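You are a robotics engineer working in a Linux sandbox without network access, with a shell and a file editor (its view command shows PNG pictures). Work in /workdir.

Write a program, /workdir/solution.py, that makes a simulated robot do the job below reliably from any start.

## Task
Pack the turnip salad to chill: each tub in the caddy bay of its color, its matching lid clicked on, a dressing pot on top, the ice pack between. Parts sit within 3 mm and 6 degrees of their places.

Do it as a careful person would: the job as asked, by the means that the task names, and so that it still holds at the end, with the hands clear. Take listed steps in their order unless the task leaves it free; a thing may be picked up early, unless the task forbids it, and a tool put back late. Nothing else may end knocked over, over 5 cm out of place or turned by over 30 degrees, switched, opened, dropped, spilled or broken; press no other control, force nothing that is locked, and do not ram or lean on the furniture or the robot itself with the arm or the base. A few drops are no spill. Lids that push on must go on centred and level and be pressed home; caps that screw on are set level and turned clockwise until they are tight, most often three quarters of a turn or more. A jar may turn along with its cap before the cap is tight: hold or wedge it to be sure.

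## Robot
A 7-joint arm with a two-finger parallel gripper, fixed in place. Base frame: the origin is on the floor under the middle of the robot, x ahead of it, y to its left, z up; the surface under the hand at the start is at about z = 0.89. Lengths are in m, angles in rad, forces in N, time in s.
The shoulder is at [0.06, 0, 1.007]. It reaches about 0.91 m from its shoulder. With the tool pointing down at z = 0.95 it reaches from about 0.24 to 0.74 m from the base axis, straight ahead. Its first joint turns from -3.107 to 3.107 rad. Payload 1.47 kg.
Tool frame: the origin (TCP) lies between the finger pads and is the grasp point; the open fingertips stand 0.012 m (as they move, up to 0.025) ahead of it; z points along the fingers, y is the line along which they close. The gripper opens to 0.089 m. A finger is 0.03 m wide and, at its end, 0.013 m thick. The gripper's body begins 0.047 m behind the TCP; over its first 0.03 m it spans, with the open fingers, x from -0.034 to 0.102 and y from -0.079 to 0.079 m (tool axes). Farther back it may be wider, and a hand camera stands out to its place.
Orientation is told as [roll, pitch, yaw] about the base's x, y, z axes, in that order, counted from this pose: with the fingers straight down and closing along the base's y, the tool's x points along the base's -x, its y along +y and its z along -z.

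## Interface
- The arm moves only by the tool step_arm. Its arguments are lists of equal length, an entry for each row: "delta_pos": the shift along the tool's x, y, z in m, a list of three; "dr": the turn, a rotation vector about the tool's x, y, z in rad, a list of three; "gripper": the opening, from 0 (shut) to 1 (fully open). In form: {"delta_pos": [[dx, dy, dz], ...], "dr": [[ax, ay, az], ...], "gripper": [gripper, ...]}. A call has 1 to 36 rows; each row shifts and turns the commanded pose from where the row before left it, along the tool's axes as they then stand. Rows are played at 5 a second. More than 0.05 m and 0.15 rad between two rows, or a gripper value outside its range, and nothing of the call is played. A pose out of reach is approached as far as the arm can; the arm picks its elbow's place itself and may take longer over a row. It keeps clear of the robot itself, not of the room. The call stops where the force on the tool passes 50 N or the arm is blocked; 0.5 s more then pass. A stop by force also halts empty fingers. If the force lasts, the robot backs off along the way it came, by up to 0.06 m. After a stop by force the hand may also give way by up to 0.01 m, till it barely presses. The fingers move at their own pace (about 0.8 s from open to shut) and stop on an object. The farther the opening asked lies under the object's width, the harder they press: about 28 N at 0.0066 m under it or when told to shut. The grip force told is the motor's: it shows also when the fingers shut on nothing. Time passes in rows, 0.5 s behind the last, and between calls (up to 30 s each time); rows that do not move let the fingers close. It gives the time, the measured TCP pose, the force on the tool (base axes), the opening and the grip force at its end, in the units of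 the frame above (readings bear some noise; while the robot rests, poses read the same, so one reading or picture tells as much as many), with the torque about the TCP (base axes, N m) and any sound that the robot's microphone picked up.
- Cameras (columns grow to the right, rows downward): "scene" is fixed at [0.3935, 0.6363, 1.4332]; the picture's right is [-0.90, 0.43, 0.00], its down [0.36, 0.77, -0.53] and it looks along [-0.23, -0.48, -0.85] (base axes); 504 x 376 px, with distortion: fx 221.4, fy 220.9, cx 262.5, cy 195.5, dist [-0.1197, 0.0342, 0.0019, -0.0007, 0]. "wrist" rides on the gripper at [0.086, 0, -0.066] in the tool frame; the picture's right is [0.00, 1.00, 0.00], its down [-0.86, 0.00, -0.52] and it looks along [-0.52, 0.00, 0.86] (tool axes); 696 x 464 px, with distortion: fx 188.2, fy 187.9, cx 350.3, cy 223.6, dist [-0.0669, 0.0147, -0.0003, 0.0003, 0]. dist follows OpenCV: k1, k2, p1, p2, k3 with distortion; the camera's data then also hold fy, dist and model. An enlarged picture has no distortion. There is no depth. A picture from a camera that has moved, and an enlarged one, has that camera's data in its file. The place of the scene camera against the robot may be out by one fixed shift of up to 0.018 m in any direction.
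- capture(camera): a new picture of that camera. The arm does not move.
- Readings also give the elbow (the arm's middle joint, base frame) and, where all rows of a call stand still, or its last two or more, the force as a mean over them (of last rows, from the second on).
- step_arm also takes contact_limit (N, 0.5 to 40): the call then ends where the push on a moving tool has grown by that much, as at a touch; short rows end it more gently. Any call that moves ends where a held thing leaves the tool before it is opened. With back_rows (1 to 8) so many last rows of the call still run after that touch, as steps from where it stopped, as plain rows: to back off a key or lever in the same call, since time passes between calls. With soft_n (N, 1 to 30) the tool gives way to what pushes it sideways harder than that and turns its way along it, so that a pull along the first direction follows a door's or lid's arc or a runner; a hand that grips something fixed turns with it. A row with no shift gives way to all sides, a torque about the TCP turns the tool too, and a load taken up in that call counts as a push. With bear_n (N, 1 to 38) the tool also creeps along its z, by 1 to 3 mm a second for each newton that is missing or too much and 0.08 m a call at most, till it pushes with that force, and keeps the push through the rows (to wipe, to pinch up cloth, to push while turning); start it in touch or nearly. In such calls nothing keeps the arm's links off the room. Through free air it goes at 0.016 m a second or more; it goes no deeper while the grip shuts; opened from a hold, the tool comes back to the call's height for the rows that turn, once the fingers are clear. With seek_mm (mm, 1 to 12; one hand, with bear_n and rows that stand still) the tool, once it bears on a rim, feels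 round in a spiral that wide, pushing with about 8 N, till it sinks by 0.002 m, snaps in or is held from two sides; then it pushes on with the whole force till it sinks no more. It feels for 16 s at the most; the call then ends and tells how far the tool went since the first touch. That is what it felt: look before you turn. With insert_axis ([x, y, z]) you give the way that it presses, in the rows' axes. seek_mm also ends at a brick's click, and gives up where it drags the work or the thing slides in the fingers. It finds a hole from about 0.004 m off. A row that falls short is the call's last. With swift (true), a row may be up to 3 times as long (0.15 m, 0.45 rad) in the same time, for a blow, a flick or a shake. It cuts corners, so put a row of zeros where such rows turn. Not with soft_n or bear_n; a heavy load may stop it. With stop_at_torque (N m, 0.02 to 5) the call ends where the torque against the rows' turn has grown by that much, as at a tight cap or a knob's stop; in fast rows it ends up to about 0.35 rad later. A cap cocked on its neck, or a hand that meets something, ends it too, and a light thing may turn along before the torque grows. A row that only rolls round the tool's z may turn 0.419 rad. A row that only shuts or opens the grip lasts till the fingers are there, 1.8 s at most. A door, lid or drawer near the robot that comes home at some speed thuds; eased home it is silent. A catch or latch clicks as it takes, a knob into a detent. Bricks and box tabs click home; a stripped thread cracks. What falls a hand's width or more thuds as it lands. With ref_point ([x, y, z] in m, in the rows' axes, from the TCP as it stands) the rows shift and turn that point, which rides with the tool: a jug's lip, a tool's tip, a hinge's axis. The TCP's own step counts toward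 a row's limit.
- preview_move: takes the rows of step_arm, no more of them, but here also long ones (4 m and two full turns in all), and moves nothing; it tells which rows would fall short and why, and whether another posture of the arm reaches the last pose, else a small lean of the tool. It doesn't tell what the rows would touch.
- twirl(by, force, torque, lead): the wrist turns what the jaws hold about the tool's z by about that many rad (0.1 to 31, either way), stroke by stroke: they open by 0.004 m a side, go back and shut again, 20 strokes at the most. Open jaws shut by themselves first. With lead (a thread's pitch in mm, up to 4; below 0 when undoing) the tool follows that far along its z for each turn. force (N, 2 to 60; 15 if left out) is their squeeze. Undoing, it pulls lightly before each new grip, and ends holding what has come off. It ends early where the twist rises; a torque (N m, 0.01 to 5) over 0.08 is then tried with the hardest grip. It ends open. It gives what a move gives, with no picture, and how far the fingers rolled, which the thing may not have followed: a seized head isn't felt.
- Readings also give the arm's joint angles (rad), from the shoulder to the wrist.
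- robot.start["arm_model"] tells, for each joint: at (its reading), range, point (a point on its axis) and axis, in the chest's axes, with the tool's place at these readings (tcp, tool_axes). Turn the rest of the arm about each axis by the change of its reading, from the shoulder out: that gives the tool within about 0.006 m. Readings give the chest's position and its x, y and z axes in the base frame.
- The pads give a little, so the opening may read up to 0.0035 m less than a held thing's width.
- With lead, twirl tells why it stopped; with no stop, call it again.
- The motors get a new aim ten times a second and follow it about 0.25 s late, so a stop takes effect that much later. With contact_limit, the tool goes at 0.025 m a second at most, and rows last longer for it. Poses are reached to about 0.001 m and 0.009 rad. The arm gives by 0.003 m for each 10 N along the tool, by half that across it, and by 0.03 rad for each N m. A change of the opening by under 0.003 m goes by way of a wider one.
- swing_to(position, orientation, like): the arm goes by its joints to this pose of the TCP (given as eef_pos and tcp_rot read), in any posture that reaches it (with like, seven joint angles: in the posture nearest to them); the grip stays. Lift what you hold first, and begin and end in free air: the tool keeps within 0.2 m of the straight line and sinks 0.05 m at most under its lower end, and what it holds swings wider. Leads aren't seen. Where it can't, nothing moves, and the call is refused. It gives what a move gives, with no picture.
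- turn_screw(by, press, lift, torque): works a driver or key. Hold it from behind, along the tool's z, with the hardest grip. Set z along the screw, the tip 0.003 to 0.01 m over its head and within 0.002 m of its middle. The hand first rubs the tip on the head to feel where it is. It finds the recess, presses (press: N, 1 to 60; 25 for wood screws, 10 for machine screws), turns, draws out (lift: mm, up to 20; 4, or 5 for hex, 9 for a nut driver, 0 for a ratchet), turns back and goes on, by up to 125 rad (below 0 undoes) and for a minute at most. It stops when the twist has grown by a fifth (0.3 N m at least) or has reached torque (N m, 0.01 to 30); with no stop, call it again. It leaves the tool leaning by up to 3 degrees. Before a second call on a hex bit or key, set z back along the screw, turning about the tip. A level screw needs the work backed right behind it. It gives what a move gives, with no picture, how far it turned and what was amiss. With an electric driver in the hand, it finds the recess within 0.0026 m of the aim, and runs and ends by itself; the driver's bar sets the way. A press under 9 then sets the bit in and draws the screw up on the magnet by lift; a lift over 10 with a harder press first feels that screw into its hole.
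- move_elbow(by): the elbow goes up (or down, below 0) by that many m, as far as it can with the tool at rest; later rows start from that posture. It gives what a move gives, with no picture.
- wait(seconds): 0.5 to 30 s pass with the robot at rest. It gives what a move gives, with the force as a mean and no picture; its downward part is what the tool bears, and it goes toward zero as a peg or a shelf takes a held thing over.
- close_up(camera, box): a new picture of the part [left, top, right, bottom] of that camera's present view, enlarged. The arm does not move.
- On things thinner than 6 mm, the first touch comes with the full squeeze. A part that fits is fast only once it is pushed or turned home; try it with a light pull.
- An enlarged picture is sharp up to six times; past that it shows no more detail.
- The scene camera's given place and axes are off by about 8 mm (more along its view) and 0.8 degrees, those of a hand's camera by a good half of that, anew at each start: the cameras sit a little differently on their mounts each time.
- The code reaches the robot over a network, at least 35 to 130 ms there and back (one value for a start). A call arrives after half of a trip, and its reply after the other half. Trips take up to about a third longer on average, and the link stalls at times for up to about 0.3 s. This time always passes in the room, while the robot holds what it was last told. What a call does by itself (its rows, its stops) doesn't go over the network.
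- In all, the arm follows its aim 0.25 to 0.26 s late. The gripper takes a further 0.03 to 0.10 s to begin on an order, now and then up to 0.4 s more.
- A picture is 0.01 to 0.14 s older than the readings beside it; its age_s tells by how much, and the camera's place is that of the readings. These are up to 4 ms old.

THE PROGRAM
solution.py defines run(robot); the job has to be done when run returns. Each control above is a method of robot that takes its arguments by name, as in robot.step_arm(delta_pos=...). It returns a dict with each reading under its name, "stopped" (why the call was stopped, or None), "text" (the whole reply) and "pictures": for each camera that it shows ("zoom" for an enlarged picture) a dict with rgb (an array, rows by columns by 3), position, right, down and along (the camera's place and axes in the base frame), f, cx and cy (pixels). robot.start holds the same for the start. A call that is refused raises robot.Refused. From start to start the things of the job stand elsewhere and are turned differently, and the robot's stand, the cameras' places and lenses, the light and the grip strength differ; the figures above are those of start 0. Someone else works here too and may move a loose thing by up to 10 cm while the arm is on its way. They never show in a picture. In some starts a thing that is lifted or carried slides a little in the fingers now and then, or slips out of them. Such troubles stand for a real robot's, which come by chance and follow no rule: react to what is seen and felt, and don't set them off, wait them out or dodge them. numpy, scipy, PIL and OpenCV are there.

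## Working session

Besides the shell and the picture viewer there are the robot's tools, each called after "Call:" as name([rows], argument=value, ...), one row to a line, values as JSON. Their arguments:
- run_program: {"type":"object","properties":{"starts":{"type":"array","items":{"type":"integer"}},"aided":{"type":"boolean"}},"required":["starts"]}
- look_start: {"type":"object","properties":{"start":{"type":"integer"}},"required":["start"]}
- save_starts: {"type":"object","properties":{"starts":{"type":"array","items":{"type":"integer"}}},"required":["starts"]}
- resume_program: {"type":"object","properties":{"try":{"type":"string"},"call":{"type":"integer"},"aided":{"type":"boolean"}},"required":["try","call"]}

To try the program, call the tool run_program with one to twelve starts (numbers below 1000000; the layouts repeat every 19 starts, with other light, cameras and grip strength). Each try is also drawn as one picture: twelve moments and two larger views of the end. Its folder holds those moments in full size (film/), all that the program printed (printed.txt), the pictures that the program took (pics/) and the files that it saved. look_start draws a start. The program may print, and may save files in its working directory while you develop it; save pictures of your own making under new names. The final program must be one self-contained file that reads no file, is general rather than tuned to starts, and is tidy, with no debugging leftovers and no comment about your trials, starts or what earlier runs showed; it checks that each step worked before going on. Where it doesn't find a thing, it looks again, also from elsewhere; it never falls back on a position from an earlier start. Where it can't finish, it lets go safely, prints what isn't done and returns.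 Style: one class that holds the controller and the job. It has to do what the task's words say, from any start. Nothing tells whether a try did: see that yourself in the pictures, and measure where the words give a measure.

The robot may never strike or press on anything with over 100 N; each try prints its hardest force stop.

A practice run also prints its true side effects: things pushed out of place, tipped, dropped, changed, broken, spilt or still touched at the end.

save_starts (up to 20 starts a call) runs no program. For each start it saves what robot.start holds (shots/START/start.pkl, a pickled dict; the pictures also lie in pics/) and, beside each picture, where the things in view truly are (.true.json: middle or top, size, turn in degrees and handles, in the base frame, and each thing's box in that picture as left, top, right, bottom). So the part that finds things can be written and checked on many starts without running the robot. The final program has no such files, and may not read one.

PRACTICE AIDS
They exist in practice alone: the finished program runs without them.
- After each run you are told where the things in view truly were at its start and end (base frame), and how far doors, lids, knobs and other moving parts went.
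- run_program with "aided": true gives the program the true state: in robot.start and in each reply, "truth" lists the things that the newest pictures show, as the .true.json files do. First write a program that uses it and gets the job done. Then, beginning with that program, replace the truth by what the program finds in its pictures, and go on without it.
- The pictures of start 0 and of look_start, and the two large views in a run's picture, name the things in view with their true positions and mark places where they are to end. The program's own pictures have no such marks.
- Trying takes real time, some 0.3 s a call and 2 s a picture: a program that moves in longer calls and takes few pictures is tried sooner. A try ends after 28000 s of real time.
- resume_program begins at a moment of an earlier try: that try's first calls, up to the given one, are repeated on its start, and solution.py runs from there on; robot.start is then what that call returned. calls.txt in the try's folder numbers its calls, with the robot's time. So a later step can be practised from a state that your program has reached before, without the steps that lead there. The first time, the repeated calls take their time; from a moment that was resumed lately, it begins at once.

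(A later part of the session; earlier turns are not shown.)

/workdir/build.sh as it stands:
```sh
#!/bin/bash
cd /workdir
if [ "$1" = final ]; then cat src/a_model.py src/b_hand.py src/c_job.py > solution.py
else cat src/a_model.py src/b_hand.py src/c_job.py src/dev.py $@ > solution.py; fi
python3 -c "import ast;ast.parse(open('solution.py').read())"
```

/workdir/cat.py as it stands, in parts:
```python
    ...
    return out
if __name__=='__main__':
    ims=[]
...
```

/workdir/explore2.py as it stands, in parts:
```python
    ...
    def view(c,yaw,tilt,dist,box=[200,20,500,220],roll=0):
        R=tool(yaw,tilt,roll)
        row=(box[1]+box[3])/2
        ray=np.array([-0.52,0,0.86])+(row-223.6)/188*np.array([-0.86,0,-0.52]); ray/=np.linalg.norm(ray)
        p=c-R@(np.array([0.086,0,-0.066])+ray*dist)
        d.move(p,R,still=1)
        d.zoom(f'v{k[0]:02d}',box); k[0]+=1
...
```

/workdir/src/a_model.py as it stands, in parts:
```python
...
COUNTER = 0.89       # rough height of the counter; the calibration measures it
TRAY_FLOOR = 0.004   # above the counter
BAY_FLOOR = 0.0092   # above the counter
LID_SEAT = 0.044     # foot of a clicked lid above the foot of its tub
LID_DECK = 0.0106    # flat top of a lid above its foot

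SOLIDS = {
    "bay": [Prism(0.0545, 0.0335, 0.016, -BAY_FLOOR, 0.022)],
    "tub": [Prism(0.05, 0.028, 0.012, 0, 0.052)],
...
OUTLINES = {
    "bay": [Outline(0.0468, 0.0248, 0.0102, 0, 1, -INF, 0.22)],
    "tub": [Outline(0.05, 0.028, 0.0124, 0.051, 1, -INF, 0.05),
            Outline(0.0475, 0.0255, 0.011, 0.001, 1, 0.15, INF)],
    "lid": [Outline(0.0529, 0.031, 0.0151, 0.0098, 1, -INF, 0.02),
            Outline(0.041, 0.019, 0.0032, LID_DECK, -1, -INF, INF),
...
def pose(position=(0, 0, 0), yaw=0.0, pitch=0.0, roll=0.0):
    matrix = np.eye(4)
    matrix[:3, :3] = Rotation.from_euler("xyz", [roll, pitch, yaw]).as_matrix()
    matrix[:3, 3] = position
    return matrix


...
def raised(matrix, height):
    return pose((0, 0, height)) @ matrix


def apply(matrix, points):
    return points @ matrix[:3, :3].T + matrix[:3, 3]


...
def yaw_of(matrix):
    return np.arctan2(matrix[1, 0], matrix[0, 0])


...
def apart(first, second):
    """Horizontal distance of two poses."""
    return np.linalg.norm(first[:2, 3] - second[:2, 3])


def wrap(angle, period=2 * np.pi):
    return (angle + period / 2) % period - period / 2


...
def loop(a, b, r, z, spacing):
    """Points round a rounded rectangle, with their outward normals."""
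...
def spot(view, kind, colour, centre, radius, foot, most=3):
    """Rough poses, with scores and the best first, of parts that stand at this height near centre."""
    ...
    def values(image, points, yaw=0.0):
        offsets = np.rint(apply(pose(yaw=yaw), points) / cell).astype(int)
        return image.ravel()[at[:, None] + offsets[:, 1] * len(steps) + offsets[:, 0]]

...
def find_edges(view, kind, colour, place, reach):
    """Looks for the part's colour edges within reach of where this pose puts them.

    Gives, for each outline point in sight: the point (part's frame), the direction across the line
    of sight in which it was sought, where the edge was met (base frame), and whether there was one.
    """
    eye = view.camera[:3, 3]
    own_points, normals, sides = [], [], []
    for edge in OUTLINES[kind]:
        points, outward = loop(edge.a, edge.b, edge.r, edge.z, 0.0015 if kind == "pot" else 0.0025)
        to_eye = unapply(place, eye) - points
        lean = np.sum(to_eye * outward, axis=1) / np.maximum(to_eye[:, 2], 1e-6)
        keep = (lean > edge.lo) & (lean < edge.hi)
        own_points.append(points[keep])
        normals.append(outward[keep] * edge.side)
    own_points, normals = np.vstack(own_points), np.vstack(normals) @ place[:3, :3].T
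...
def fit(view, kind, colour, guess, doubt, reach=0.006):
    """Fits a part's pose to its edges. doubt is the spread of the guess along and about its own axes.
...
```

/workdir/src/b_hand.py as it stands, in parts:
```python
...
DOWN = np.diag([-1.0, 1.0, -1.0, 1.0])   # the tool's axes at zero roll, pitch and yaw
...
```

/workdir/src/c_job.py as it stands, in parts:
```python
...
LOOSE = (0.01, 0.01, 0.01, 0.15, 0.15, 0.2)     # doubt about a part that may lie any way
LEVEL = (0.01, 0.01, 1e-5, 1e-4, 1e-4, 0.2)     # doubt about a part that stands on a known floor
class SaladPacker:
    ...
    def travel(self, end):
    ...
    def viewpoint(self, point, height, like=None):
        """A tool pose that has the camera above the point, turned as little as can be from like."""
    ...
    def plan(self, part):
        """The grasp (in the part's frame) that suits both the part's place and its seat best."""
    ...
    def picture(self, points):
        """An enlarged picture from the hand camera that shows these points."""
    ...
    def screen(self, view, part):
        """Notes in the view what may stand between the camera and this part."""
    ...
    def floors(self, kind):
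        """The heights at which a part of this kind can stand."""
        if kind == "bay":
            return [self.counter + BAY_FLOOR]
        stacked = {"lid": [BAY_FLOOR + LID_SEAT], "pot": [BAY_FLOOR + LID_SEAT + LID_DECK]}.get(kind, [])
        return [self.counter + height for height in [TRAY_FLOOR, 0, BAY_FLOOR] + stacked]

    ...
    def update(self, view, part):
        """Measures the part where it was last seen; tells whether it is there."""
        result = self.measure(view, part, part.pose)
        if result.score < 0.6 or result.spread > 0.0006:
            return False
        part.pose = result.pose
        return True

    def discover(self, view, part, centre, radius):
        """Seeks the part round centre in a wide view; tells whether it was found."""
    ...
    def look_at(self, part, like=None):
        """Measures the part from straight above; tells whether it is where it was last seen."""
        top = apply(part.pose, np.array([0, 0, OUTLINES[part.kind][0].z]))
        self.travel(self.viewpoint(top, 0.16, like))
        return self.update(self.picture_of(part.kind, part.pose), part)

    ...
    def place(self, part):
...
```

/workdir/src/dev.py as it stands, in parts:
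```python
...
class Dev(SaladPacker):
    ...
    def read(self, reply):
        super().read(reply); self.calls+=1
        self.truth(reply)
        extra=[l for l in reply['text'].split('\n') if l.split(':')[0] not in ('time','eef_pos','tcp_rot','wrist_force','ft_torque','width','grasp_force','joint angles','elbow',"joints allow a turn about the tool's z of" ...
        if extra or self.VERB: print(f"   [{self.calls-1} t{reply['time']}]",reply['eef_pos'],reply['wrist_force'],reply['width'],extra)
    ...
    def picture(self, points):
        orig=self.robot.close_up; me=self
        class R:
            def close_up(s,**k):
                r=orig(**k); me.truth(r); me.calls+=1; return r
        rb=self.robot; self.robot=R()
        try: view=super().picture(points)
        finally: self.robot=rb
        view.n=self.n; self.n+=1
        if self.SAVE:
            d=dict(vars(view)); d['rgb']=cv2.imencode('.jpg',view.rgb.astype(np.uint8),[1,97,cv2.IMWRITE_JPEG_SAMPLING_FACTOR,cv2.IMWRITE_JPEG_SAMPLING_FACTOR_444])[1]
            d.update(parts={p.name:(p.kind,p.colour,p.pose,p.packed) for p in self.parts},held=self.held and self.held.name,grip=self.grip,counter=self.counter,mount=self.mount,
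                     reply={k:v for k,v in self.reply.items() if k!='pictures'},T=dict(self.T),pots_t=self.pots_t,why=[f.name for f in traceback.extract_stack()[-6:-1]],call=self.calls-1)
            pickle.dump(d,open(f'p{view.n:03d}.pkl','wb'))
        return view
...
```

```bash
cd /workdir; cat src/c_job.py
```

```text
# ---------------------------------------------------------------- controller and job

LOOSE = (0.01, 0.01, 0.01, 0.15, 0.15, 0.2)     # doubt about a part that may lie any way
LEVEL = (0.01, 0.01, 1e-5, 1e-4, 1e-4, 0.2)     # doubt about a part that stands on a known floor


class SaladPacker:
    """Moves the arm, keeps track of the parts and packs them. A step that fails raises RuntimeError."""

    def __init__(self, robot):
        self.robot = robot
        self.read(robot.start)
        self.opening = FULL_OPENING
        model = robot.start["arm_model"]
        self.shoulder = np.add(robot.start["chest position"], model["point"][1])
        self.lens = robot.start["pictures"]["wrist"]
        self.mount = np.linalg.inv(self.tool) @ camera_pose(self.lens)
        self.counter = COUNTER
        self.bays = {c: self.new_part("bay", c, f"{c} bay") for c in COLOURS}
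        self.tubs = {c: self.new_part("tub", c, f"{c} tub", self.bays[c]) for c in COLOURS}
        self.lids = {c: self.new_part("lid", c, f"{c} lid", self.tubs[c]) for c in COLOURS}
        self.pots = {c: self.new_part("pot", "white", f"pot for the {c} lid", self.lids[c]) for c in COLOURS}
        self.ice = self.new_part("ice", "mint", "ice pack")
        self.loose = [*self.tubs.values(), *self.lids.values(), *self.pots.values(), self.ice]
        self.parts = [*self.bays.values(), *self.loose]
        self.held = None
        self.grip = None   # the held part's pose in the tool's frame

    @staticmethod
    def new_part(kind, colour, name, base=None):
        return SimpleNamespace(kind=kind, colour=colour, name=name, base=base, pose=None, packed=False)

    # ------------------------------------------------------------ motion

    def read(self, reply):
        self.reply = reply
        self.tool = pose(reply["eef_pos"], *reply["tcp_rot"][::-1]) @ DOWN

    def play(self, shifts, turns, **options):
        """Plays rows; tells whether they all ran. Raises if the held part has gone."""
        gripper = float(np.clip(self.opening / FULL_OPENING, 0, 1))
        for first in range(0, len(shifts), 36):
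            rows = slice(first, first + 36)
            self.read(self.robot.step_arm(
                delta_pos=np.asarray(shifts[rows]).tolist(), dr=np.asarray(turns[rows]).tolist(),
                gripper=[gripper] * len(shifts[rows]), **options))
            if self.held and self.reply["width"] < JAWS[self.held.kind][0] - 0.008:
                self.lose()
            if self.reply["stopped"] or "out of reach" in self.reply["text"]:
                return False
        return True

    def lose(self):
        part, self.held = self.held, None
        below = apply(self.tool, self.grip[:3, 3])
        part.pose = pose((below[0], below[1], self.counter + TRAY_FLOOR), yaw_of(self.tool @ self.grip))
        raise RuntimeError(f"the {part.name} slipped out of the fingers")

    def twist(self, tool):
        """About where the last joint stands for this pose."""
        out = apply(tool, np.array([0, 0, -WRIST_BACK])) - self.shoulder
        return wrap(np.arctan2(out[1], out[0]) - tool_angles(tool)[0] - np.pi)

    def stretch(self, tool):
        out = apply(tool, np.array([0, 0, -WRIST_BACK])) - self.shoulder
        axial = out @ tool[:3, 2]
        return np.hypot(axial, np.linalg.norm(out - axial * tool[:3, 2]) - WRIST_ASIDE)

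    def reachable(self, tool):
        return 0.26 < self.stretch(tool) < STRETCH and abs(self.twist(tool)) < TWIST

    def between(self, start, end, shares):
        """Poses on the straight line, turning the way that keeps the last joint off its stop."""
        first, last = tool_angles(start), tool_angles(end)
        twist = self.twist(start)
        if start is self.tool:
            twist = self.reply["joint angles"][6] + wrap(twist - self.reply["joint angles"][6])
        about = twist - self.twist(end)
        last[0] = first[0] + about + wrap(last[0] - first[0] - about)
        shift = end[:3, 3] - start[:3, 3]
        return [pose(start[:3, 3] + s * shift, *(first + s * (last - first))) @ DOWN for s in shares]

    def glide(self, *waypoints, pace=0.04, **options):
        """Moves through the poses with a pause at each; tells whether nothing stopped it."""
        shifts, turns, start = [], [], self.tool
        for end in waypoints:
            legs = end if isinstance(end, list) else [end]
            for leg in legs:
                probes = self.between(start, leg, np.linspace(0, 1, 9))
                turn = sum(Rotation.from_matrix(a[:3, :3].T @ b[:3, :3]).magnitude()
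                           for a, b in zip(probes, probes[1:]))
                count = int(max(np.linalg.norm(leg[:3, 3] - start[:3, 3]) / pace, turn / 0.14)) + 1
                poses = self.between(start, leg, np.linspace(0, 1, count + 1))
                for a, b in zip(poses, poses[1:]):
                    shifts.append(unapply(a, b[:3, 3]))
                    turns.append(Rotation.from_matrix(a[:3, :3].T @ b[:3, :3]).as_rotvec())
                start = leg
            shifts.append(np.zeros(3))
            turns.append(np.zeros(3))
        return self.play(shifts, turns, **options)

    def shift(self, step, **options):
        """Shifts the commanded pose by a step in the base's axes, without turning."""
        count = int(np.linalg.norm(step) / 0.02) + 1
        return self.play([np.asarray(step) @ self.tool[:3, :3] / count] * count, [np.zeros(3)] * count, **options)

    def trim(self, target, tolerance):
        """Corrects what the joints' friction leaves of the way to the target."""
        for _ in range(7):
            error = target[:3, 3] - self.tool[:3, 3]
            if np.linalg.norm(error[:2]) < tolerance and abs(error[2]) < 0.0007:
                return
            self.shift(0.7 * error)

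    def jaws(self, opening):
        self.opening = opening
        self.play([np.zeros(3)] * 3, [np.zeros(3)] * 3)

    # ------------------------------------------------------------ planning

    def headroom(self, points, margin, ignore=()):
        """How far the points may sink till they come within margin of the counter or a known part."""
        room = points[:, 2].min() - self.counter - margin
        low, high = points[:, :2].min(axis=0) - 0.11, points[:, :2].max(axis=0) + 0.11
        for part in self.parts:
            if part.pose is None or part is self.held or any(part is other for other in ignore):
                continue
            if np.any(part.pose[:2, 3] < low) or np.any(part.pose[:2, 3] > high):
                continue
            local = unapply(part.pose, points)
            for prism in SOLIDS[part.kind]:
                over = outside(prism, local[:, 0], local[:, 1]) < margin
                if over.any():
                    room = min(room, local[over, 2].min() - prism.high - margin)
        return room

    def route(self, start, end, part=None, grip=None):
        """Up, across and down to end, as low as is clear and as high as the arm reaches; or None."""
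        body = hand_skin(0.0 if part else round(self.opening, 3))
        if part:
            body = np.vstack([hand_skin(JAWS[part.kind][0]), apply(grip, skin(part.kind))])
        count = int(apart(start, end) / 0.02 + abs(self.twist(start) - self.twist(end)) / 0.2) + 2
        poses = self.between(start, end, np.linspace(0, 1, count))
        floors, ceilings = [], []
        for tool in poses:
            points = apply(tool, body)
            room = min(self.headroom(points, 0.012, [part]), points[:, 2].min() - self.counter - 0.025)
            floors.append(tool[2, 3] - room)
            lift = next((h for h in np.arange(0.16, -0.16, -0.005) if self.stretch(raised(tool, h)) < STRETCH), -INF)
            ceilings.append(tool[2, 3] + lift)
        if np.any(np.greater(floors, ceilings)):
            return None
        cruise = max(floors)
        if not part and apart(start, end) > 0.12:
            cruise = max(cruise, self.counter + 0.15)
        across = [raised(tool, min(max(cruise, tool[2, 3]), ceiling) - tool[2, 3])
                  for tool, ceiling in zip(poses, ceilings)]
        heights = np.array([tool[2, 3] for tool in across])
        bends = np.flatnonzero(np.abs(np.diff(heights, 2)) > 0.001) + 1
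        return [across[0], [across[i] for i in bends] + [across[-1]], end]

    def travel(self, end):
        way = self.route(self.tool, end, self.held, self.grip)
        if way is None:
            raise RuntimeError("found no clear way in reach")
        if way[0][2, 3] - self.tool[2, 3] < 0.002:
            way = way[1:]
        if way[-2][-1][2, 3] - end[2, 3] < 0.002:
            way = way[:-1]
        if not self.glide(*way, pace=0.03 if self.held else 0.045):
            raise RuntimeError(f"the arm stopped on its way: {self.reply['stopped'] or 'out of reach'}")

    def viewpoint(self, point, height, like=None):
        """A tool pose that has the camera above the point, turned as little as can be from like."""
        like = self.tool if like is None else like
        yaw, pitch, roll = tool_angles(like)
        inward = np.append(unit(self.shoulder[:2] - point[:2]), 0)
        pitches = [pitch] if self.held else [pitch, 0, 0.15, 0.3, 0.45, 0.6]
        body = hand_skin(round(self.reply["width"], 3))
        if self.held:
            body = np.vstack([body, apply(self.grip, skin(self.held.kind))])
        options = itertools.product(np.arange(-12, 12) * np.pi / 12, pitches, np.arange(0, 0.25, 0.02))
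        for turn, lean, back in sorted(options, key=lambda o: abs(o[0]) + 2 * abs(o[1] - pitch) + 40 * o[2]):
            tool = pose(yaw=yaw + turn, pitch=lean, roll=roll if self.held else 0) @ DOWN
            tool[:3, 3] = point + (0, 0, height) + back * inward - apply(tool, self.mount[:3, 3])
            if self.reachable(tool):
                tool = raised(tool, max(0, -self.headroom(apply(tool, body), 0.013)))
                if self.reachable(tool):
                    return tool
        raise RuntimeError("found no place to look from")

    def seat(self, part):
        """The pose that a part has when it is packed."""
        if part.kind == "ice":
            lids = [lid.pose for lid in self.lids.values()]
            middle = np.mean([p[:3, 3] for p in lids], axis=0)
            along = pose(yaw=yaw_of(lids[0]))[:2, 0]
            along = sum((p[:2, 3] - middle[:2]) * np.sign((p[:2, 3] - middle[:2]) @ along) for p in lids)
            return pose(middle - (0, 0, LID_SEAT), np.arctan2(along[1], along[0]))
        return raised(part.base.pose, {"tub": 0, "lid": LID_SEAT, "pot": LID_DECK}[part.kind])

    def plan(self, part):
        """The grasp (in the part's frame) that suits both the part's place and its seat best."""
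        _, wide, free = JAWS[part.kind]
        seat = self.seat(part)
        turns = np.arange(0, 2 * np.pi, np.pi / 6 if part.kind == "pot" else np.pi)
        options = []
        for cost, grasp in grasps(part.kind):
            pick = part.pose @ grasp
            if not self.reachable(raised(pick, 0.025)):
                continue
            for turn in turns:
                drop = seat @ pose(yaw=turn) @ grasp
                if self.reachable(raised(drop, ENTRY[part.kind] + 0.02)):
                    swing = abs(self.twist(pick) - self.twist(self.tool)) + abs(self.twist(drop) - self.twist(pick))
                    options.append((cost + 0.1 * swing + 0.1 * abs(self.twist(pick)), grasp, pick, drop))
        options.sort(key=lambda option: option[0])
        for margin in (0.005, 0.002, 0.0):
            for _, grasp, pick, drop in options:
                if (self.headroom(apply(pick, hand_skin(wide)), margin, [part, part.base]) > 0
                        and self.headroom(apply(drop, hand_skin(free)), min(margin, 0.002), [part, part.base]) > 0
                        and self.route(pick, raised(drop, ENTRY[part.kind] + 0.015), part, np.linalg.inv(grasp))):
                    return grasp
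        raise RuntimeError(f"found no free grasp on the {part.name}")

    # ------------------------------------------------------------ seeing

    def picture(self, points):
        """An enlarged picture from the hand camera that shows these points."""
        camera = self.tool @ self.mount
        whole = make_view(self.lens, camera)
        size = np.array(whole.rgb.shape[1::-1])
        pixels = np.clip(project(whole, points), 0, size - 1)
        low, high = pixels.min(axis=0), pixels.max(axis=0)
        half = size / 2 * np.clip(((high - low) / size).max(), 0.22, 1)
        middle = np.clip((low + high) / 2, half, size - half)
        box = [int(v) for v in (*(middle - half), *(middle + half))]
        view = make_view(self.robot.close_up(camera="wrist", box=box)["pictures"]["zoom"], camera)
        view.tool = self.tool
        view.hand = [(self.tool @ pose(centre), prism) for centre, prism in hand_boxes(self.reply["width"])[:-1]]
        return view

    def picture_of(self, kind, place, margin=0.025):
        points = skin(kind)
        return self.picture(apply(place, points + margin * np.sign(points) * (1, 1, 0)))

    def screen(self, view, part):
        """Notes in the view what may stand between the camera and this part."""
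        view.blockers = list(view.hand)
        for other in self.parts:
            place = self.tool @ self.grip if other is self.held else other.pose
            if other is not part and place is not None and not (other.kind == part.kind == "bay"):
                if other.kind == "bay" and apart(place, part.pose if part.pose is not None else np.eye(4)) < 0.02:
                    continue
                view.blockers += [(place, prism) for prism in SOLIDS[other.kind]]
        return view

    def floors(self, kind):
        """The heights at which a part of this kind can stand."""
        if kind == "bay":
            return [self.counter + BAY_FLOOR]
        stacked = {"lid": [BAY_FLOOR + LID_SEAT], "pot": [BAY_FLOOR + LID_SEAT + LID_DECK]}.get(kind, [])
        return [self.counter + height for height in [TRAY_FLOOR, 0, BAY_FLOOR] + stacked]

    def measure(self, view, part, guess):
        """Fits the part near the guess: level on a floor, unless the picture shows otherwise."""
        self.screen(view, part)
        free = fit(view, part.kind, part.colour, guess, LOOSE)
        floor = min(self.floors(part.kind), key=lambda height: abs(height - free.pose[2, 3]))
        top = apply(free.pose, np.array([0, 0, OUTLINES[part.kind][0].z]))
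        level = fit(view, part.kind, part.colour, pose((top[0], top[1], floor), yaw_of(free.pose)), LEVEL, 0.004)
        return level if level.score > free.score - 0.1 else free

    def update(self, view, part):
        """Measures the part where it was last seen; tells whether it is there."""
        result = self.measure(view, part, part.pose)
        if result.score < 0.6 or result.spread > 0.0006:
            return False
        part.pose = result.pose
        return True

    def discover(self, view, part, centre, radius):
        """Seeks the part round centre in a wide view; tells whether it was found."""
        twins = [p.pose for p in self.parts if p.kind == "pot" and p is not part and p.pose is not None]
        part.pose = None
        floors = self.floors(part.kind)
        best = None
        for floor in floors[:1] + floors[3:]:
            for rough, guess in spot(view, part.kind, part.colour, centre, radius, floor, 8 if part.kind == "pot" else 3):
                if part.kind == "pot" and any(apart(guess, twin) < 0.02 for twin in twins):
                    continue
                result = self.measure(view, part, guess)
                result.merit = result.score + 0.5 * rough
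                if result.score > 0.55 and result.spread < 0.001 and (best is None or result.merit > best.merit):
                    best = result
            if best:
                part.pose = best.pose
                return True
        return False

    def overlook(self, centre):
        """A wide view of the counter round centre."""
        point = np.append(centre[:2], self.counter)
        out = point - self.shoulder
        like = None if self.held else pose(yaw=np.arctan2(out[1], out[0]) + np.pi, pitch=0.45) @ DOWN
        self.travel(self.viewpoint(point, 0.31, like))
        return self.picture(point + 0.21 * loop(1, 1, 1, 0, 0.2)[0])

    def lookouts(self, near):
        """Places on the counter to search, in arcs to either side of near."""
        out = near[:2] - self.shoulder[:2]
        for distance in (0.62, 0.45):
            for turn in (0.75, -0.6, 0.35, -0.25, 1.15, -1.0):
                angle = np.clip(np.arctan2(out[1], out[0]) + turn, -1.2, 1.9)
                yield self.shoulder[:2] + distance * np.array([np.cos(angle), np.sin(angle)])

    def look_at(self, part, like=None):
        """Measures the part from straight above; tells whether it is where it was last seen."""
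        top = apply(part.pose, np.array([0, 0, OUTLINES[part.kind][0].z]))
        self.travel(self.viewpoint(top, 0.16, like))
        return self.update(self.picture_of(part.kind, part.pose), part)

    def locate(self, part, like=None):
        """Measures the part from straight above, and searches for it if it is not where it was."""
        if part.pose is not None and self.look_at(part, like):
            return
        last = [] if part.pose is None else [part.pose[:2, 3]]
        for centre in itertools.chain(last, self.lookouts(self.caddy)):
            if self.discover(self.overlook(centre), part, centre, 0.26) and self.look_at(part, like):
                return
        part.pose = None
        raise RuntimeError(f"the {part.name} is nowhere to be seen")

    # ------------------------------------------------------------ getting to know the counter

    def find_caddy(self):
        """Finds the four bays with the hand camera, starting where the scene camera shows them."""
        scene = self.robot.start["pictures"]["scene"]
        view = make_view(scene, camera_pose(scene))
        hints = [guess[:2, 3] for colour in COLOURS
                 for score, guess in spot(view, "bay", colour, self.tool[:2, 3], 0.6, self.counter + BAY_FLOOR, 1)
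                 if score > 0.6]
        first = np.median(hints, axis=0) if hints else self.tool[:2, 3]
        for centre in itertools.chain([first], self.lookouts(first)):
            view = self.overlook(centre)
            seen = [bay for bay in self.bays.values() if self.discover(view, bay, centre, 0.26)]
            if 0 < len(seen) < 4:
                centre = np.mean([bay.pose[:2, 3] for bay in seen], axis=0)
                view = self.overlook(centre)
                seen = [bay for bay in self.bays.values() if self.discover(view, bay, centre, 0.2)]
            if len(seen) == 4:
                self.caddy = np.mean([bay.pose[:3, 3] for bay in seen], axis=0)
                if all(np.linalg.norm(bay.pose[:3, 3] - self.caddy) < 0.1 for bay in seen):
                    return
        raise RuntimeError("the caddy is nowhere to be seen")

    def calibrate(self):
        """Solves the camera's mount and the counter's height from views of the bays from several sides."""
        bays = list(self.bays.values())
        out = self.caddy - self.shoulder
        sights = []
        for turn, pitch, height in ((0, 0.5, 0.2), (1.6, 0.0, 0.22), (0, -0.1, 0.2), (-1.6, 0.0, 0.22), (-1.6, 0.5, 0.2)):
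            like = pose(yaw=np.arctan2(out[1], out[0]) + np.pi + turn, pitch=pitch) @ DOWN
            self.travel(self.viewpoint(self.caddy, height, like))
            view = self.picture(np.vstack([apply(bay.pose, skin("bay")) for bay in bays]))
            for index, bay in enumerate(bays):
                result = fit(self.screen(view, bay), "bay", bay.colour, bay.pose, (0.01, 0.01, 0.005, 0.02, 0.02, 0.1), 0.012)
                if result.score > 0.6:
                    edges = find_edges(view, "bay", bay.colour, result.pose, 0.001)
                    sights.append((index, view.tool, edges.points[edges.found], unapply(view.camera, edges.met[edges.found]),
                                   edges.across[edges.found] @ view.camera[:3, :3]))
        if len(sights) < 14:
            raise RuntimeError("the bays did not show well enough to calibrate the camera")

        def places(x):
            return [nudged(bay.pose, (x[7 + 3 * i], x[8 + 3 * i], x[6] + self.counter + BAY_FLOOR - bay.pose[2, 3], 0, 0, x[9 + 3 * i]))
                    for i, bay in enumerate(bays)]

        def errors(x):
            mount, poses = nudged(self.mount, x[:6]), places(x)
            rows = [np.sum((unapply(tool @ mount, apply(poses[i], points)) - met) * across, axis=1) / 0.0003
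                    for i, tool, points, met, across in sights]
            return np.concatenate(rows + [x[:7] / (0.005, 0.005, 0.005, 0.01, 0.01, 0.01, 0.0005)])

        for bay in bays:
            bay.pose = pose(bay.pose[:3, 3], yaw_of(bay.pose))
        solution = least_squares(errors, np.zeros(19), loss="soft_l1", x_scale=0.001)
        self.calib = (solution.x, np.median(np.abs(solution.fun)) * 0.3, len(sights))
        if np.median(np.abs(solution.fun)) > 1.2:
            raise RuntimeError("the views of the bays do not agree")
        for bay, place in zip(bays, places(solution.x)):
            bay.pose = place
        self.mount = nudged(self.mount, solution.x[:6])
        self.counter += solution.x[6]

    def survey(self):
        """Looks over the counter till every loose part has been seen."""
        for centre in self.lookouts(self.caddy):
            view = self.overlook(centre)
            for part in self.loose:
                if part.pose is None:
                    self.discover(view, part, centre, 0.28)
            if all(part.pose is not None for part in self.loose):
                return

    # ------------------------------------------------------------ picking and placing

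    def pick(self, part):
        width, wide, _ = JAWS[part.kind]
        self.opening = wide
        self.locate(part, None if part.pose is None else part.pose @ self.plan(part))
        grasp = self.plan(part)
        hover = part.pose @ grasp
        lift = -self.headroom(apply(hover, hand_skin(0.0)), 0.013)
        self.travel(raised(hover, max(lift, 0.02)))
        before = part.pose
        if not self.update(self.picture_of(part.kind, part.pose), part) or apart(before, part.pose) > 0.003:
            raise RuntimeError(f"the {part.name} has moved")
        part.pose = before
        target = part.pose @ grasp
        if not self.glide(raised(target, 0.003), contact_limit=4):
            self.shift((0, 0, 0.03))
            raise RuntimeError(f"the fingers met something on their way round the {part.name}")
        self.trim(target, 0.0008)
        self.jaws(0)
        if abs(self.reply["width"] - width) > 0.004:
            self.jaws(wide)
            self.shift((0, 0, 0.03))
            raise RuntimeError(f"the fingers did not close on the {part.name}")
        self.held, self.grip = part, np.linalg.inv(self.tool) @ part.pose
        self.grip[1, 3] = 0

    def check_grip(self):
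        """Measures how the held part lies in the fingers now."""
        part = self.held
        view = self.screen(self.picture_of(part.kind, self.tool @ self.grip, 0.015), part)
        best = None
        for slide, sink, turn in sorted(itertools.product((0, -0.007, 0.007), (0, 0.006), (0, -0.15, 0.15)), key=np.count_nonzero):
            guess = nudged(self.tool, (slide, 0, sink, 0, turn, 0)) @ self.grip
            result = fit(view, part.kind, part.colour, guess, (0.005, 0.005, 0.005, 0.05, 0.05, 0.05), 0.004)
            if best is None or result.score > best.score:
                best = result
            if best.score > 0.75:
                break
        if best.score < 0.5:
            raise RuntimeError(f"the {part.name} can't be made out in the fingers")
        self.grip = np.linalg.inv(self.tool) @ best.pose

    def drop_pose(self, part):
        """The tool pose that puts the held part on its seat with the least turning."""
        seat, grasp = self.seat(part), np.linalg.inv(self.grip)
        turns = yaw_of(self.tool @ self.grip) - yaw_of(seat) + np.arange(12) * np.pi / 6 if part.kind == "pot" else (0, np.pi)
        poses = sorted((seat @ pose(yaw=turn) @ grasp for turn in turns), key=lambda p: abs(self.twist(p) - self.twist(self.tool)))
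        for margin in (0.002, 0.0):
            for drop in poses:
                if (self.reachable(raised(drop, ENTRY[part.kind] + 0.015))
                        and self.headroom(apply(drop, hand_skin(JAWS[part.kind][2])), margin, [part, part.base]) > 0):
                    return drop
        raise RuntimeError(f"found no free way to set the {part.name} down")

    def locate_seat(self, part):
        like = self.drop_pose(part)
        if part.base:
            self.locate(part.base, like)

    def place(self, part):
        self.locate_seat(part)
        for _ in range(3):
            self.travel(raised(self.drop_pose(part), ENTRY[part.kind] + 0.015))
            self.check_grip()
            drop = self.drop_pose(part)
            if self.lower(part, drop):
                break
            self.shift((0, 0, ENTRY[part.kind] + 0.015))
            self.locate_seat(part)
        else:
            raise RuntimeError(f"the {part.name} does not go into its place")
        self.let_go()

    def lower(self, part, drop):
        """Lowers the held part onto its seat; tells whether it got there."""
        entry = raised(drop, ENTRY[part.kind] + 0.002)
        if not self.glide(entry, contact_limit=3):
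            return False
        self.trim(entry, 0.0005)
        if part.kind == "tub":
            near = raised(drop, 0.004)
            if not self.shift(near[:3, 3] - self.tool[:3, 3], contact_limit=3):
                return False
            self.trim(near, 0.0005)
        self.shift((0, 0, drop[2, 3] - 0.003 - self.tool[2, 3]), contact_limit=3)
        gap = self.tool[2, 3] - drop[2, 3]
        self.gap = gap
        if part.kind == "lid":
            return gap < 0.004 and self.press()
        return gap < 0.002

    def press(self):
        """Presses the held lid down till it is heard to click; tells whether it did."""
        clicked, depth = "snap" in self.reply["text"], 0.0
        while not clicked and self.reply["wrist_force"][2] < 30 and depth < 0.02:
            depth += 0.002
            self.shift((0, 0, -0.002))
            clicked = "snap" in self.reply["text"]
        self.shift((0, 0, max(0.0, self.reply["wrist_force"][2] - 1) * 0.0003))
        return clicked

    def let_go(self):
        part, self.held = self.held, None
        part.pose = self.tool @ self.grip
        self.jaws(JAWS[part.kind][2])
        self.shift((0, 0, 0.005 - self.headroom(apply(self.tool, hand_skin(0.0)), 0.013)))

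    def seated(self, part):
        seat = self.seat(part)
        turned = 0 if part.kind == "pot" else abs(wrap(yaw_of(part.pose) - yaw_of(seat), np.pi))
        return apart(part.pose, seat) < 0.0025 and abs(part.pose[2, 3] - seat[2, 3]) < 0.002 and max(turned, tilt_of(part.pose)) < 0.06

    def pack(self, part):
        for _ in range(4):
            try:
                if part.kind == "ice":
                    for lid in self.lids.values():
                        self.locate(lid)
                if self.held is None:
                    self.pick(part)
                self.place(part)
                self.locate(part)
                if self.seated(part):
                    part.packed = True
                    print(f"packed the {part.name}")
                    return
                print(f"the {part.name} does not sit in its place")
            except RuntimeError as trouble:
                print(trouble)
        raise RuntimeError(f"gave up on the {part.name}")

    def run(self):
        try:
            self.find_caddy()
            self.calibrate()
            self.survey()
            for part in self.loose:
                self.pack(part)
        except RuntimeError as trouble:
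            print(trouble)
        self.shift((0, 0, 0.05))


def run(robot):
    SaladPacker(robot).run()
```

```bash
cd /workdir; python3 - <<'E'
s=open('src/dev.py').read()
s=s.replace("d=dict(vars(view)); d['rgb']","d=dict(vars(view)); d.pop('hand'); d.pop('blockers'); d['rgb']")
open('src/dev.py','w').write(s)
E
./build.sh
```

```text
(no output)
```

Call:
run_program(starts=[0], aided=true)

```text
start 0: the program ran to its end; ended at 97 s after 29 calls; force stops 0; side effects: none; picture: runs/008_start0/film.png
truly, at the start (base frame, m): stoneware caddy middle [0.364, 0.283, 0.905], turned -48.0 degrees; red salad tub middle [0.129, 0.442, 0.92], turned -44.0 degrees; dressing pot middle [0.18, 0.354, 0.913], turned -46.0 degrees; yellow salad tub middle [0.103, 0.6, 0.92], turned -45.0 degrees; dressing pot middle [0.214, 0.387, 0.913], turned -46.0 degrees; green salad tub middle [0.194, 0.506, 0.92], turned -46.0 degrees; dressing pot middle [0.247, 0.419, 0.913], turned -46.0 degrees; blue salad tub middle [0.037, 0.535, 0.92], turned -47.0 degrees; dressing pot middle [0.281, 0.452, 0.913], turned -46.0 degrees; ice pack middle [0.511, 0.137, 0.937], turned 49.0 degrees; red tub lid middle [0.718, 0.02, 0.904], turned -42.0 degrees; yellow tub lid middle [0.657, -0.051, 0.904], turned -41.0 degrees; green tub lid middle [0.555, 0.037, 0.904], turned -40.0 degrees; blue tub lid middle [0.616, 0.108, 0.904], turned -39.0 degrees; tub tray middle [0.138, 0.497, 0.896], turned -46.0 degrees; salad bowl lid middle [0.405, 0.616, 0.9], turned 155.0 degrees
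truly, at the end (base frame, m): stoneware caddy middle [0.364, 0.283, 0.905], turned -48.0 degrees; red salad tub middle [0.129, 0.442, 0.92], turned -44.0 degrees; dressing pot middle [0.18, 0.354, 0.913], turned -46.0 degrees; yellow salad tub middle [0.103, 0.6, 0.92], turned -45.0 degrees; dressing pot middle [0.214, 0.387, 0.913], turned -46.0 degrees; green salad tub middle [0.194, 0.506, 0.92], turned -46.0 degrees; dressing pot middle [0.247, 0.419, 0.913], turned -46.0 degrees; blue salad tub middle [0.037, 0.535, 0.92], turned -47.0 degrees; dressing pot middle [0.281, 0.452, 0.913], turned -46.0 degrees; ice pack middle [0.511, 0.137, 0.937], turned 49.0 degrees; red tub lid middle [0.718, 0.02, 0.904], turned -42.0 degrees; yellow tub lid middle [0.657, -0.051, 0.904], turned -41.0 degrees; green tub lid middle [0.555, 0.037, 0.904], turned -40.0 degrees; blue tub lid middle [0.616, 0.108, 0.904], turned -39.0 degrees; lid tray middle [0.613, 0.049, 0.896], turned -41.0 degrees; sponge middle [0.658, 0.247, 0.906]
truly, parts that move: processor speed dial turns from 0 (shut) to 100 (open) degrees: 0 at the start, 0 to 0 on the way, 0 at the end
  p0 discover red bay [0.375 0.36  0.895] err [ 4.1 -2.8 -3.9] yaw 0.4 truetilt 0
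  p0 discover yellow bay [0.449 0.278 0.897] err [ 4.9 -3.2 -2.3] yaw 0.3 truetilt 0
  p0 discover green bay [0.287 0.281 0.894] err [ 3.  -3.9 -4.8] yaw 0.1 truetilt 0
  p0 discover blue bay [0.362 0.2   0.898] err [ 4.5 -4.1 -1.3] yaw 0.2 truetilt 0
  calib [-5.36  1.16 -0.77 -0.44 -0.51 -0.22 -0.51] (np.float64(0.06923461066574643), 20)
  p6 discover red tub [0.129 0.447 0.899] err [0.  4.6 4.7] yaw 0.5 truetilt 0
  p6 discover green tub [0.193 0.509 0.899] err [-0.8  2.6  4.7] yaw 0.6 truetilt 0
  p6 discover blue tub [0.04  0.538 0.897] err [1.2 1.2 2.5] yaw 0.3 truetilt 0
  p6 discover red lid [0.129 0.462 0.957] err [-588.9  442.2   63.7] yaw -1.6 truetilt 0
  p7 discover yellow lid [ 0.657 -0.051  0.893] err [ 0.2 -0.4 -0.2] yaw 0.2 truetilt 0
  p7 discover green lid [0.555 0.037 0.893] err [-0.3 -0.4 -0.2] yaw 0.4 truetilt 0
  p7 discover blue lid [0.616 0.108 0.893] err [ 0.2 -0.3 -0.2] yaw 0.3 truetilt 0
  p8 discover yellow tub [0.106 0.599 0.899] err [ 3.4 -1.5  4.7] yaw 0.1 truetilt 0
  p8 discover pot for the red lid [0.282 0.454 0.899] err [1.  2.  4.7] yaw 0.0 truetilt 0
  p8 discover pot for the yellow lid [0.247 0.419 0.893] err [ 0.1 -0.2 -0.5] yaw 0.0 truetilt 0
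  p11 discover pot for the green lid [ 0.657 -0.057  0.889] err [ 442.5 -444.2   -4.5] yaw 0.0 truetilt 0
  p11 discover pot for the blue lid [0.619 0.084 0.899] err [ 337.9 -368.2    4.7] yaw 0.0 truetilt 0
  p13 discover ice pack [0.51  0.137 0.893] err [-1.1  0.  -0.5] yaw 0.3 truetilt 0
found no free grasp on the red tub
found no free grasp on the red tub
found no free grasp on the red tub
found no free grasp on the red tub
gave up on the red tub
```

```bash
cd /workdir; ls runs/008_start0 | head -40; cat cat.py; cat > show.py <<'E'
import sys,pickle,cv2,numpy as np,glob
from cat import grid
def load(f):
    d=pickle.load(open(f,'rb')); d['rgb']=cv2.imdecode(d['rgb'],1); return d
if __name__=='__main__':
    run,scale,cols=sys.argv[1],float(sys.argv[2]),int(sys.argv[3])
    run=glob.glob(f'runs/{run}*')[0]
    ims=[]
    for n in sys.argv[4:]:
        d=load(f'{run}/p{int(n):03d}.pkl'); im=cv2.resize(d['rgb'][...,::-1],None,fx=scale,fy=scale,interpolation=cv2.INTER_AREA).copy()
        cv2.putText(im,f"{n} {d['why'][-2:]}",(5,15),0,0.45,(255,0,255),1); ims.append(im)
    h=max(i.shape[0] for i in ims); w=max(i.shape[1] for i in ims)
    rows=(len(ims)+cols-1)//cols; out=np.zeros((rows*h,cols*w,3),np.uint8)
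    for k,i in enumerate(ims): out[k//cols*h:k//cols*h+i.shape[0],k%cols*w:k%cols*w+i.shape[1]]=i
    cv2.imwrite('v/a.png',out)
E
python3 show.py 008 1 2 0 6 7 8
```

```text
calls.txt
film
film.png
p000.pkl
p001.pkl
p002.pkl
p003.pkl
p004.pkl
p005.pkl
p006.pkl
p007.pkl
p008.pkl
p009.pkl
p010.pkl
p011.pkl
p012.pkl
p013.pkl
pics
printed.txt
solution.py
import sys, cv2, numpy as np
def grid(ims,cols):
    h=max(i.shape[0] for i in ims); w=max(i.shape[1] for i in ims)
    out=np.zeros((h*((len(ims)+cols-1)//cols),w*cols,3),np.uint8)
    for k,i in enumerate(ims):
        out[k//cols*h:k//cols*h+i.shape[0],k%cols*w:k%cols*w+i.shape[1]]=i
    return out
if __name__=='__main__':
    ims=[]
    for f in sys.argv[3:]:
        i=cv2.imread(f); cv2.putText(i,f.split('/')[-1][:12],(4,16),0,0.55,(255,0,255),2); ims.append(i)
    cv2.imwrite(sys.argv[1],grid(ims,int(sys.argv[2])))
```

View /workdir/v/a.png

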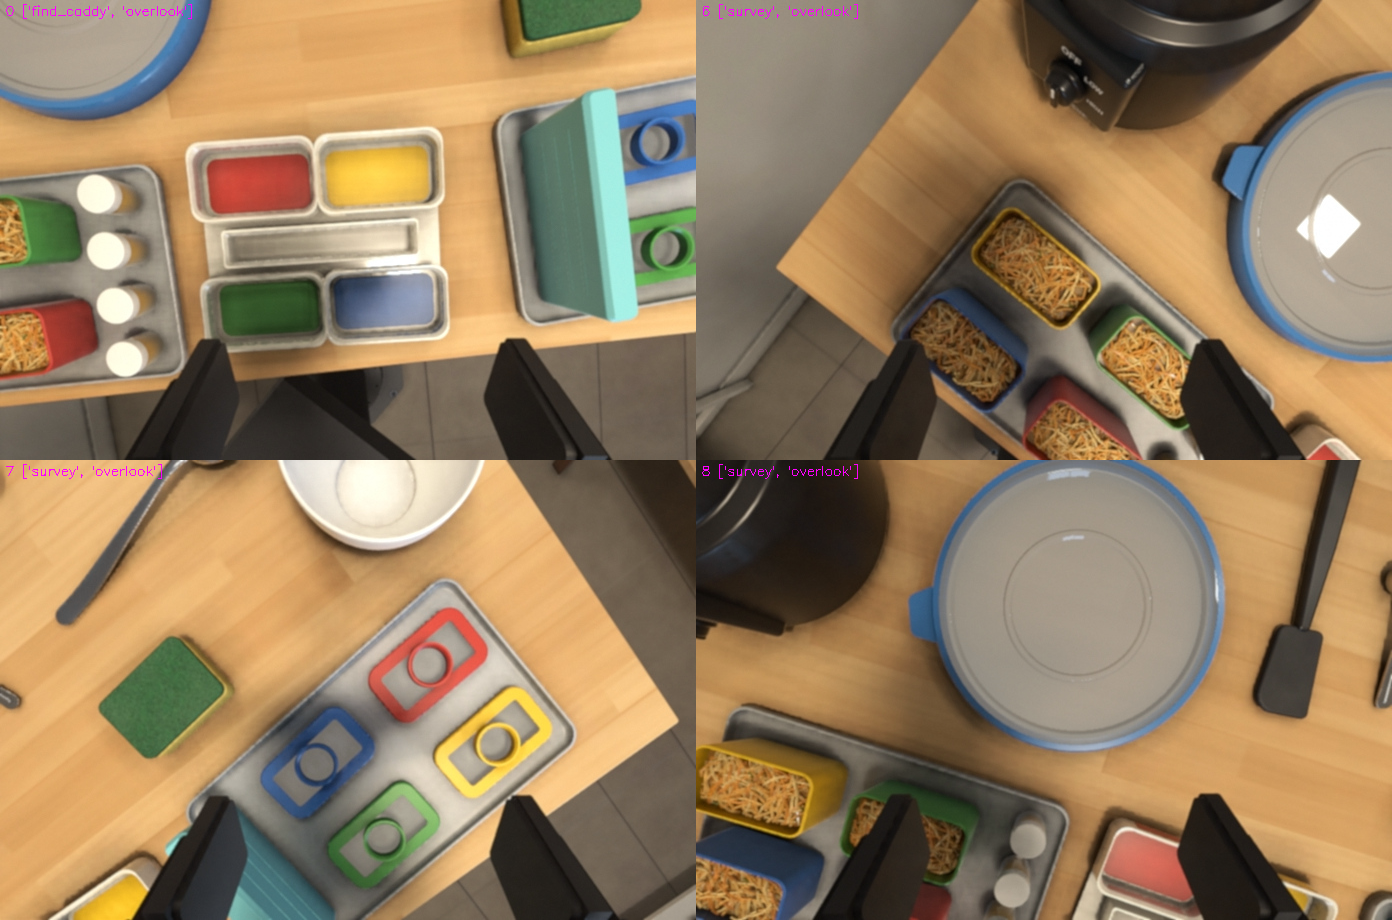

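```bash
cd /workdir; python3 - <<'E'
s=open('src/c_job.py').read()
old=s[s.index("    def floors(self, kind):"):s.index("    def update(self, view, part):")]
new='''    def floors(self, part, place):
        """The heights at which the part can stand at this place."""
        if part.kind == "bay":
            return [self.counter + BAY_FLOOR]
        if part.kind == "ice":
            stands = [raised(self.caddy, 0)]
        else:
            stands = [raised(other.pose, RISE[part.kind]) for other in self.parts
                      if other.kind == part.base.kind and other.pose is not None and other is not self.held]
        return ([self.counter + TRAY_FLOOR, self.counter]
                + [stand[2, 3] for stand in stands if apart(stand, place) < 0.012])

    def measure(self, view, part, guess):
        """Fits the part near the guess: level on a floor, unless the picture shows otherwise."""
        self.screen(view, part)
        free = fit(view, part.kind, part.colour, guess, LOOSE)
        floor = min(self.floors(part, free.pose), key=lambda height: abs(height - free.pose[2, 3]))
        top = apply(free.pose, np.array([0, 0, OUTLINES[part.kind][0].z]))
        sight = top - view.camera[:3, 3]
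        top = top + sight * (floor + OUTLINES[part.kind][0].z - top[2]) / min(sight[2], -0.01)
        level = fit(view, part.kind, part.colour, pose((top[0], top[1], floor), yaw_of(free.pose)), LEVEL, 0.004)
        return level if level.score > free.score - 0.1 else free

'''
s=s.replace(old,new)
old=s[s.index("    def discover(self, view, part, centre, radius):"):s.index("    def look_at(self, part, like=None):")]
new='''    def discover(self, view, part, centre, radius):
        """Seeks the part round centre in a wide view; tells whether it was found."""
        others = [p.pose for p in self.loose if p is not part and p is not self.held and p.pose is not None]
        part.pose = None
        floor = self.counter + (BAY_FLOOR if part.kind == "bay" else TRAY_FLOOR)
        best = None
        for rough, guess in spot(view, part.kind, part.colour, centre, radius, floor, 8 if part.kind == "pot" else 3):
            if rough < 0.3 or any(apart(guess, other) < 0.025 for other in others):
                continue
            result = self.measure(view, part, guess)
            result.merit = result.score + 0.5 * rough
            if result.score > 0.6 and result.spread < 0.001 and (best is None or result.merit > best.merit):
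                best = result
        if best:
            part.pose = best.pose
        return best is not None

    def overlook(self, centre):
        """A wide view of the counter round centre."""
        point = np.append(centre[:2], self.counter)
        like = None if self.held else pose(yaw=self.facing(point), pitch=0.45) @ DOWN
        self.travel(self.viewpoint(point, 0.31, like))
        return self.picture(point + 0.21 * loop(1, 1, 1, 0, 0.2)[0])

    def facing(self, point):
        """The yaw that has the camera on the hand's far side, and square to the caddy once that is known."""
        out = point - self.shoulder
        yaw = np.arctan2(out[1], out[0]) + np.pi
        return yaw if self.caddy is None else yaw + wrap(yaw_of(self.caddy) + np.pi / 2 - yaw, np.pi)

    def lookouts(self, near):
        """Places on the counter to search: beyond the caddy's ends, then in arcs to either side of near."""
        if self.caddy is not None:
            for along in (0, -0.3, 0.3):
                yield apply(self.caddy, np.array([along, 0, 0]))[:2]
        out = near[:2] - self.shoulder[:2]
        for distance in (0.62, 0.45):
            for turn in (0.75, -0.6, 0.35, -0.25, 1.15, -1.0):
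                angle = np.clip(np.arctan2(out[1], out[0]) + turn, -1.2, 1.9)
                yield self.shoulder[:2] + distance * np.array([np.cos(angle), np.sin(angle)])

'''
s=s.replace(old,new)
s=s.replace("self.lookouts(self.caddy)","self.lookouts(self.caddy[:2, 3])")
s=s.replace('''                self.caddy = np.mean([bay.pose[:3, 3] for bay in seen], axis=0)
                if all(np.linalg.norm(bay.pose[:3, 3] - self.caddy) < 0.1 for bay in seen):
                    return
''','''                caddy = middle_of([bay.pose for bay in seen])
                if all(apart(bay.pose, caddy) < 0.1 for bay in seen):
                    self.caddy = caddy
                    return
''')
s=s.replace('''        out = self.caddy - self.shoulder
''','''        middle = self.caddy[:3, 3]
''')
s=s.replace('''            like = pose(yaw=np.arctan2(out[1], out[0]) + np.pi + turn, pitch=pitch) @ DOWN
            self.travel(self.viewpoint(self.caddy, height, like))''','''            self.travel(self.viewpoint(middle, height, pose(yaw=self.facing(middle) + turn, pitch=pitch) @ DOWN))''')
s=s.replace('''        self.counter += solution.x[6]
''','''        self.counter += solution.x[6]
        self.caddy = middle_of([bay.pose for bay in bays])
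''')
old=s[s.index('        if part.kind == "ice":\n            lids = '):s.index("    def plan(self, part):")]
new='''        if part.kind == "ice":
            return raised(middle_of([lid.pose for lid in self.lids.values()]), -LID_SEAT)
        return raised(part.base.pose, RISE[part.kind])

'''
s=s.replace(old,new)
s=s.replace("stands = [raised(self.caddy, 0)]","stands = [self.caddy]")
s=s.replace("        self.counter = COUNTER\n","        self.counter = COUNTER\n        self.caddy = None\n")
open('src/c_job.py','w').write(s)
s=open('src/a_model.py').read()
s=s.replace('''
SOLIDS = {''','''RISE = {"tub": 0.0, "lid": LID_SEAT, "pot": LID_DECK}   # of a packed part above what it stands on

SOLIDS = {''')
s=s.replace('''def wrap(angle''','''def middle_of(poses):
    """The level pose amid four that stand two by two, with its x along theirs."""
    middle = np.mean([p[:3, 3] for p in poses], axis=0)
    offsets = np.array([p[:2, 3] for p in poses]) - middle[:2]
    along = np.sign(offsets @ poses[0][:2, 0]) @ offsets
    return pose(middle, wrap(np.arctan2(along[1], along[0]), np.pi))


def wrap(angle''')
s=s.replace("own_points, normals, sides = [], [], []","own_points, normals = [], []")
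open('src/a_model.py','w').write(s)
E
./build.sh
```

```text
(no output)
```

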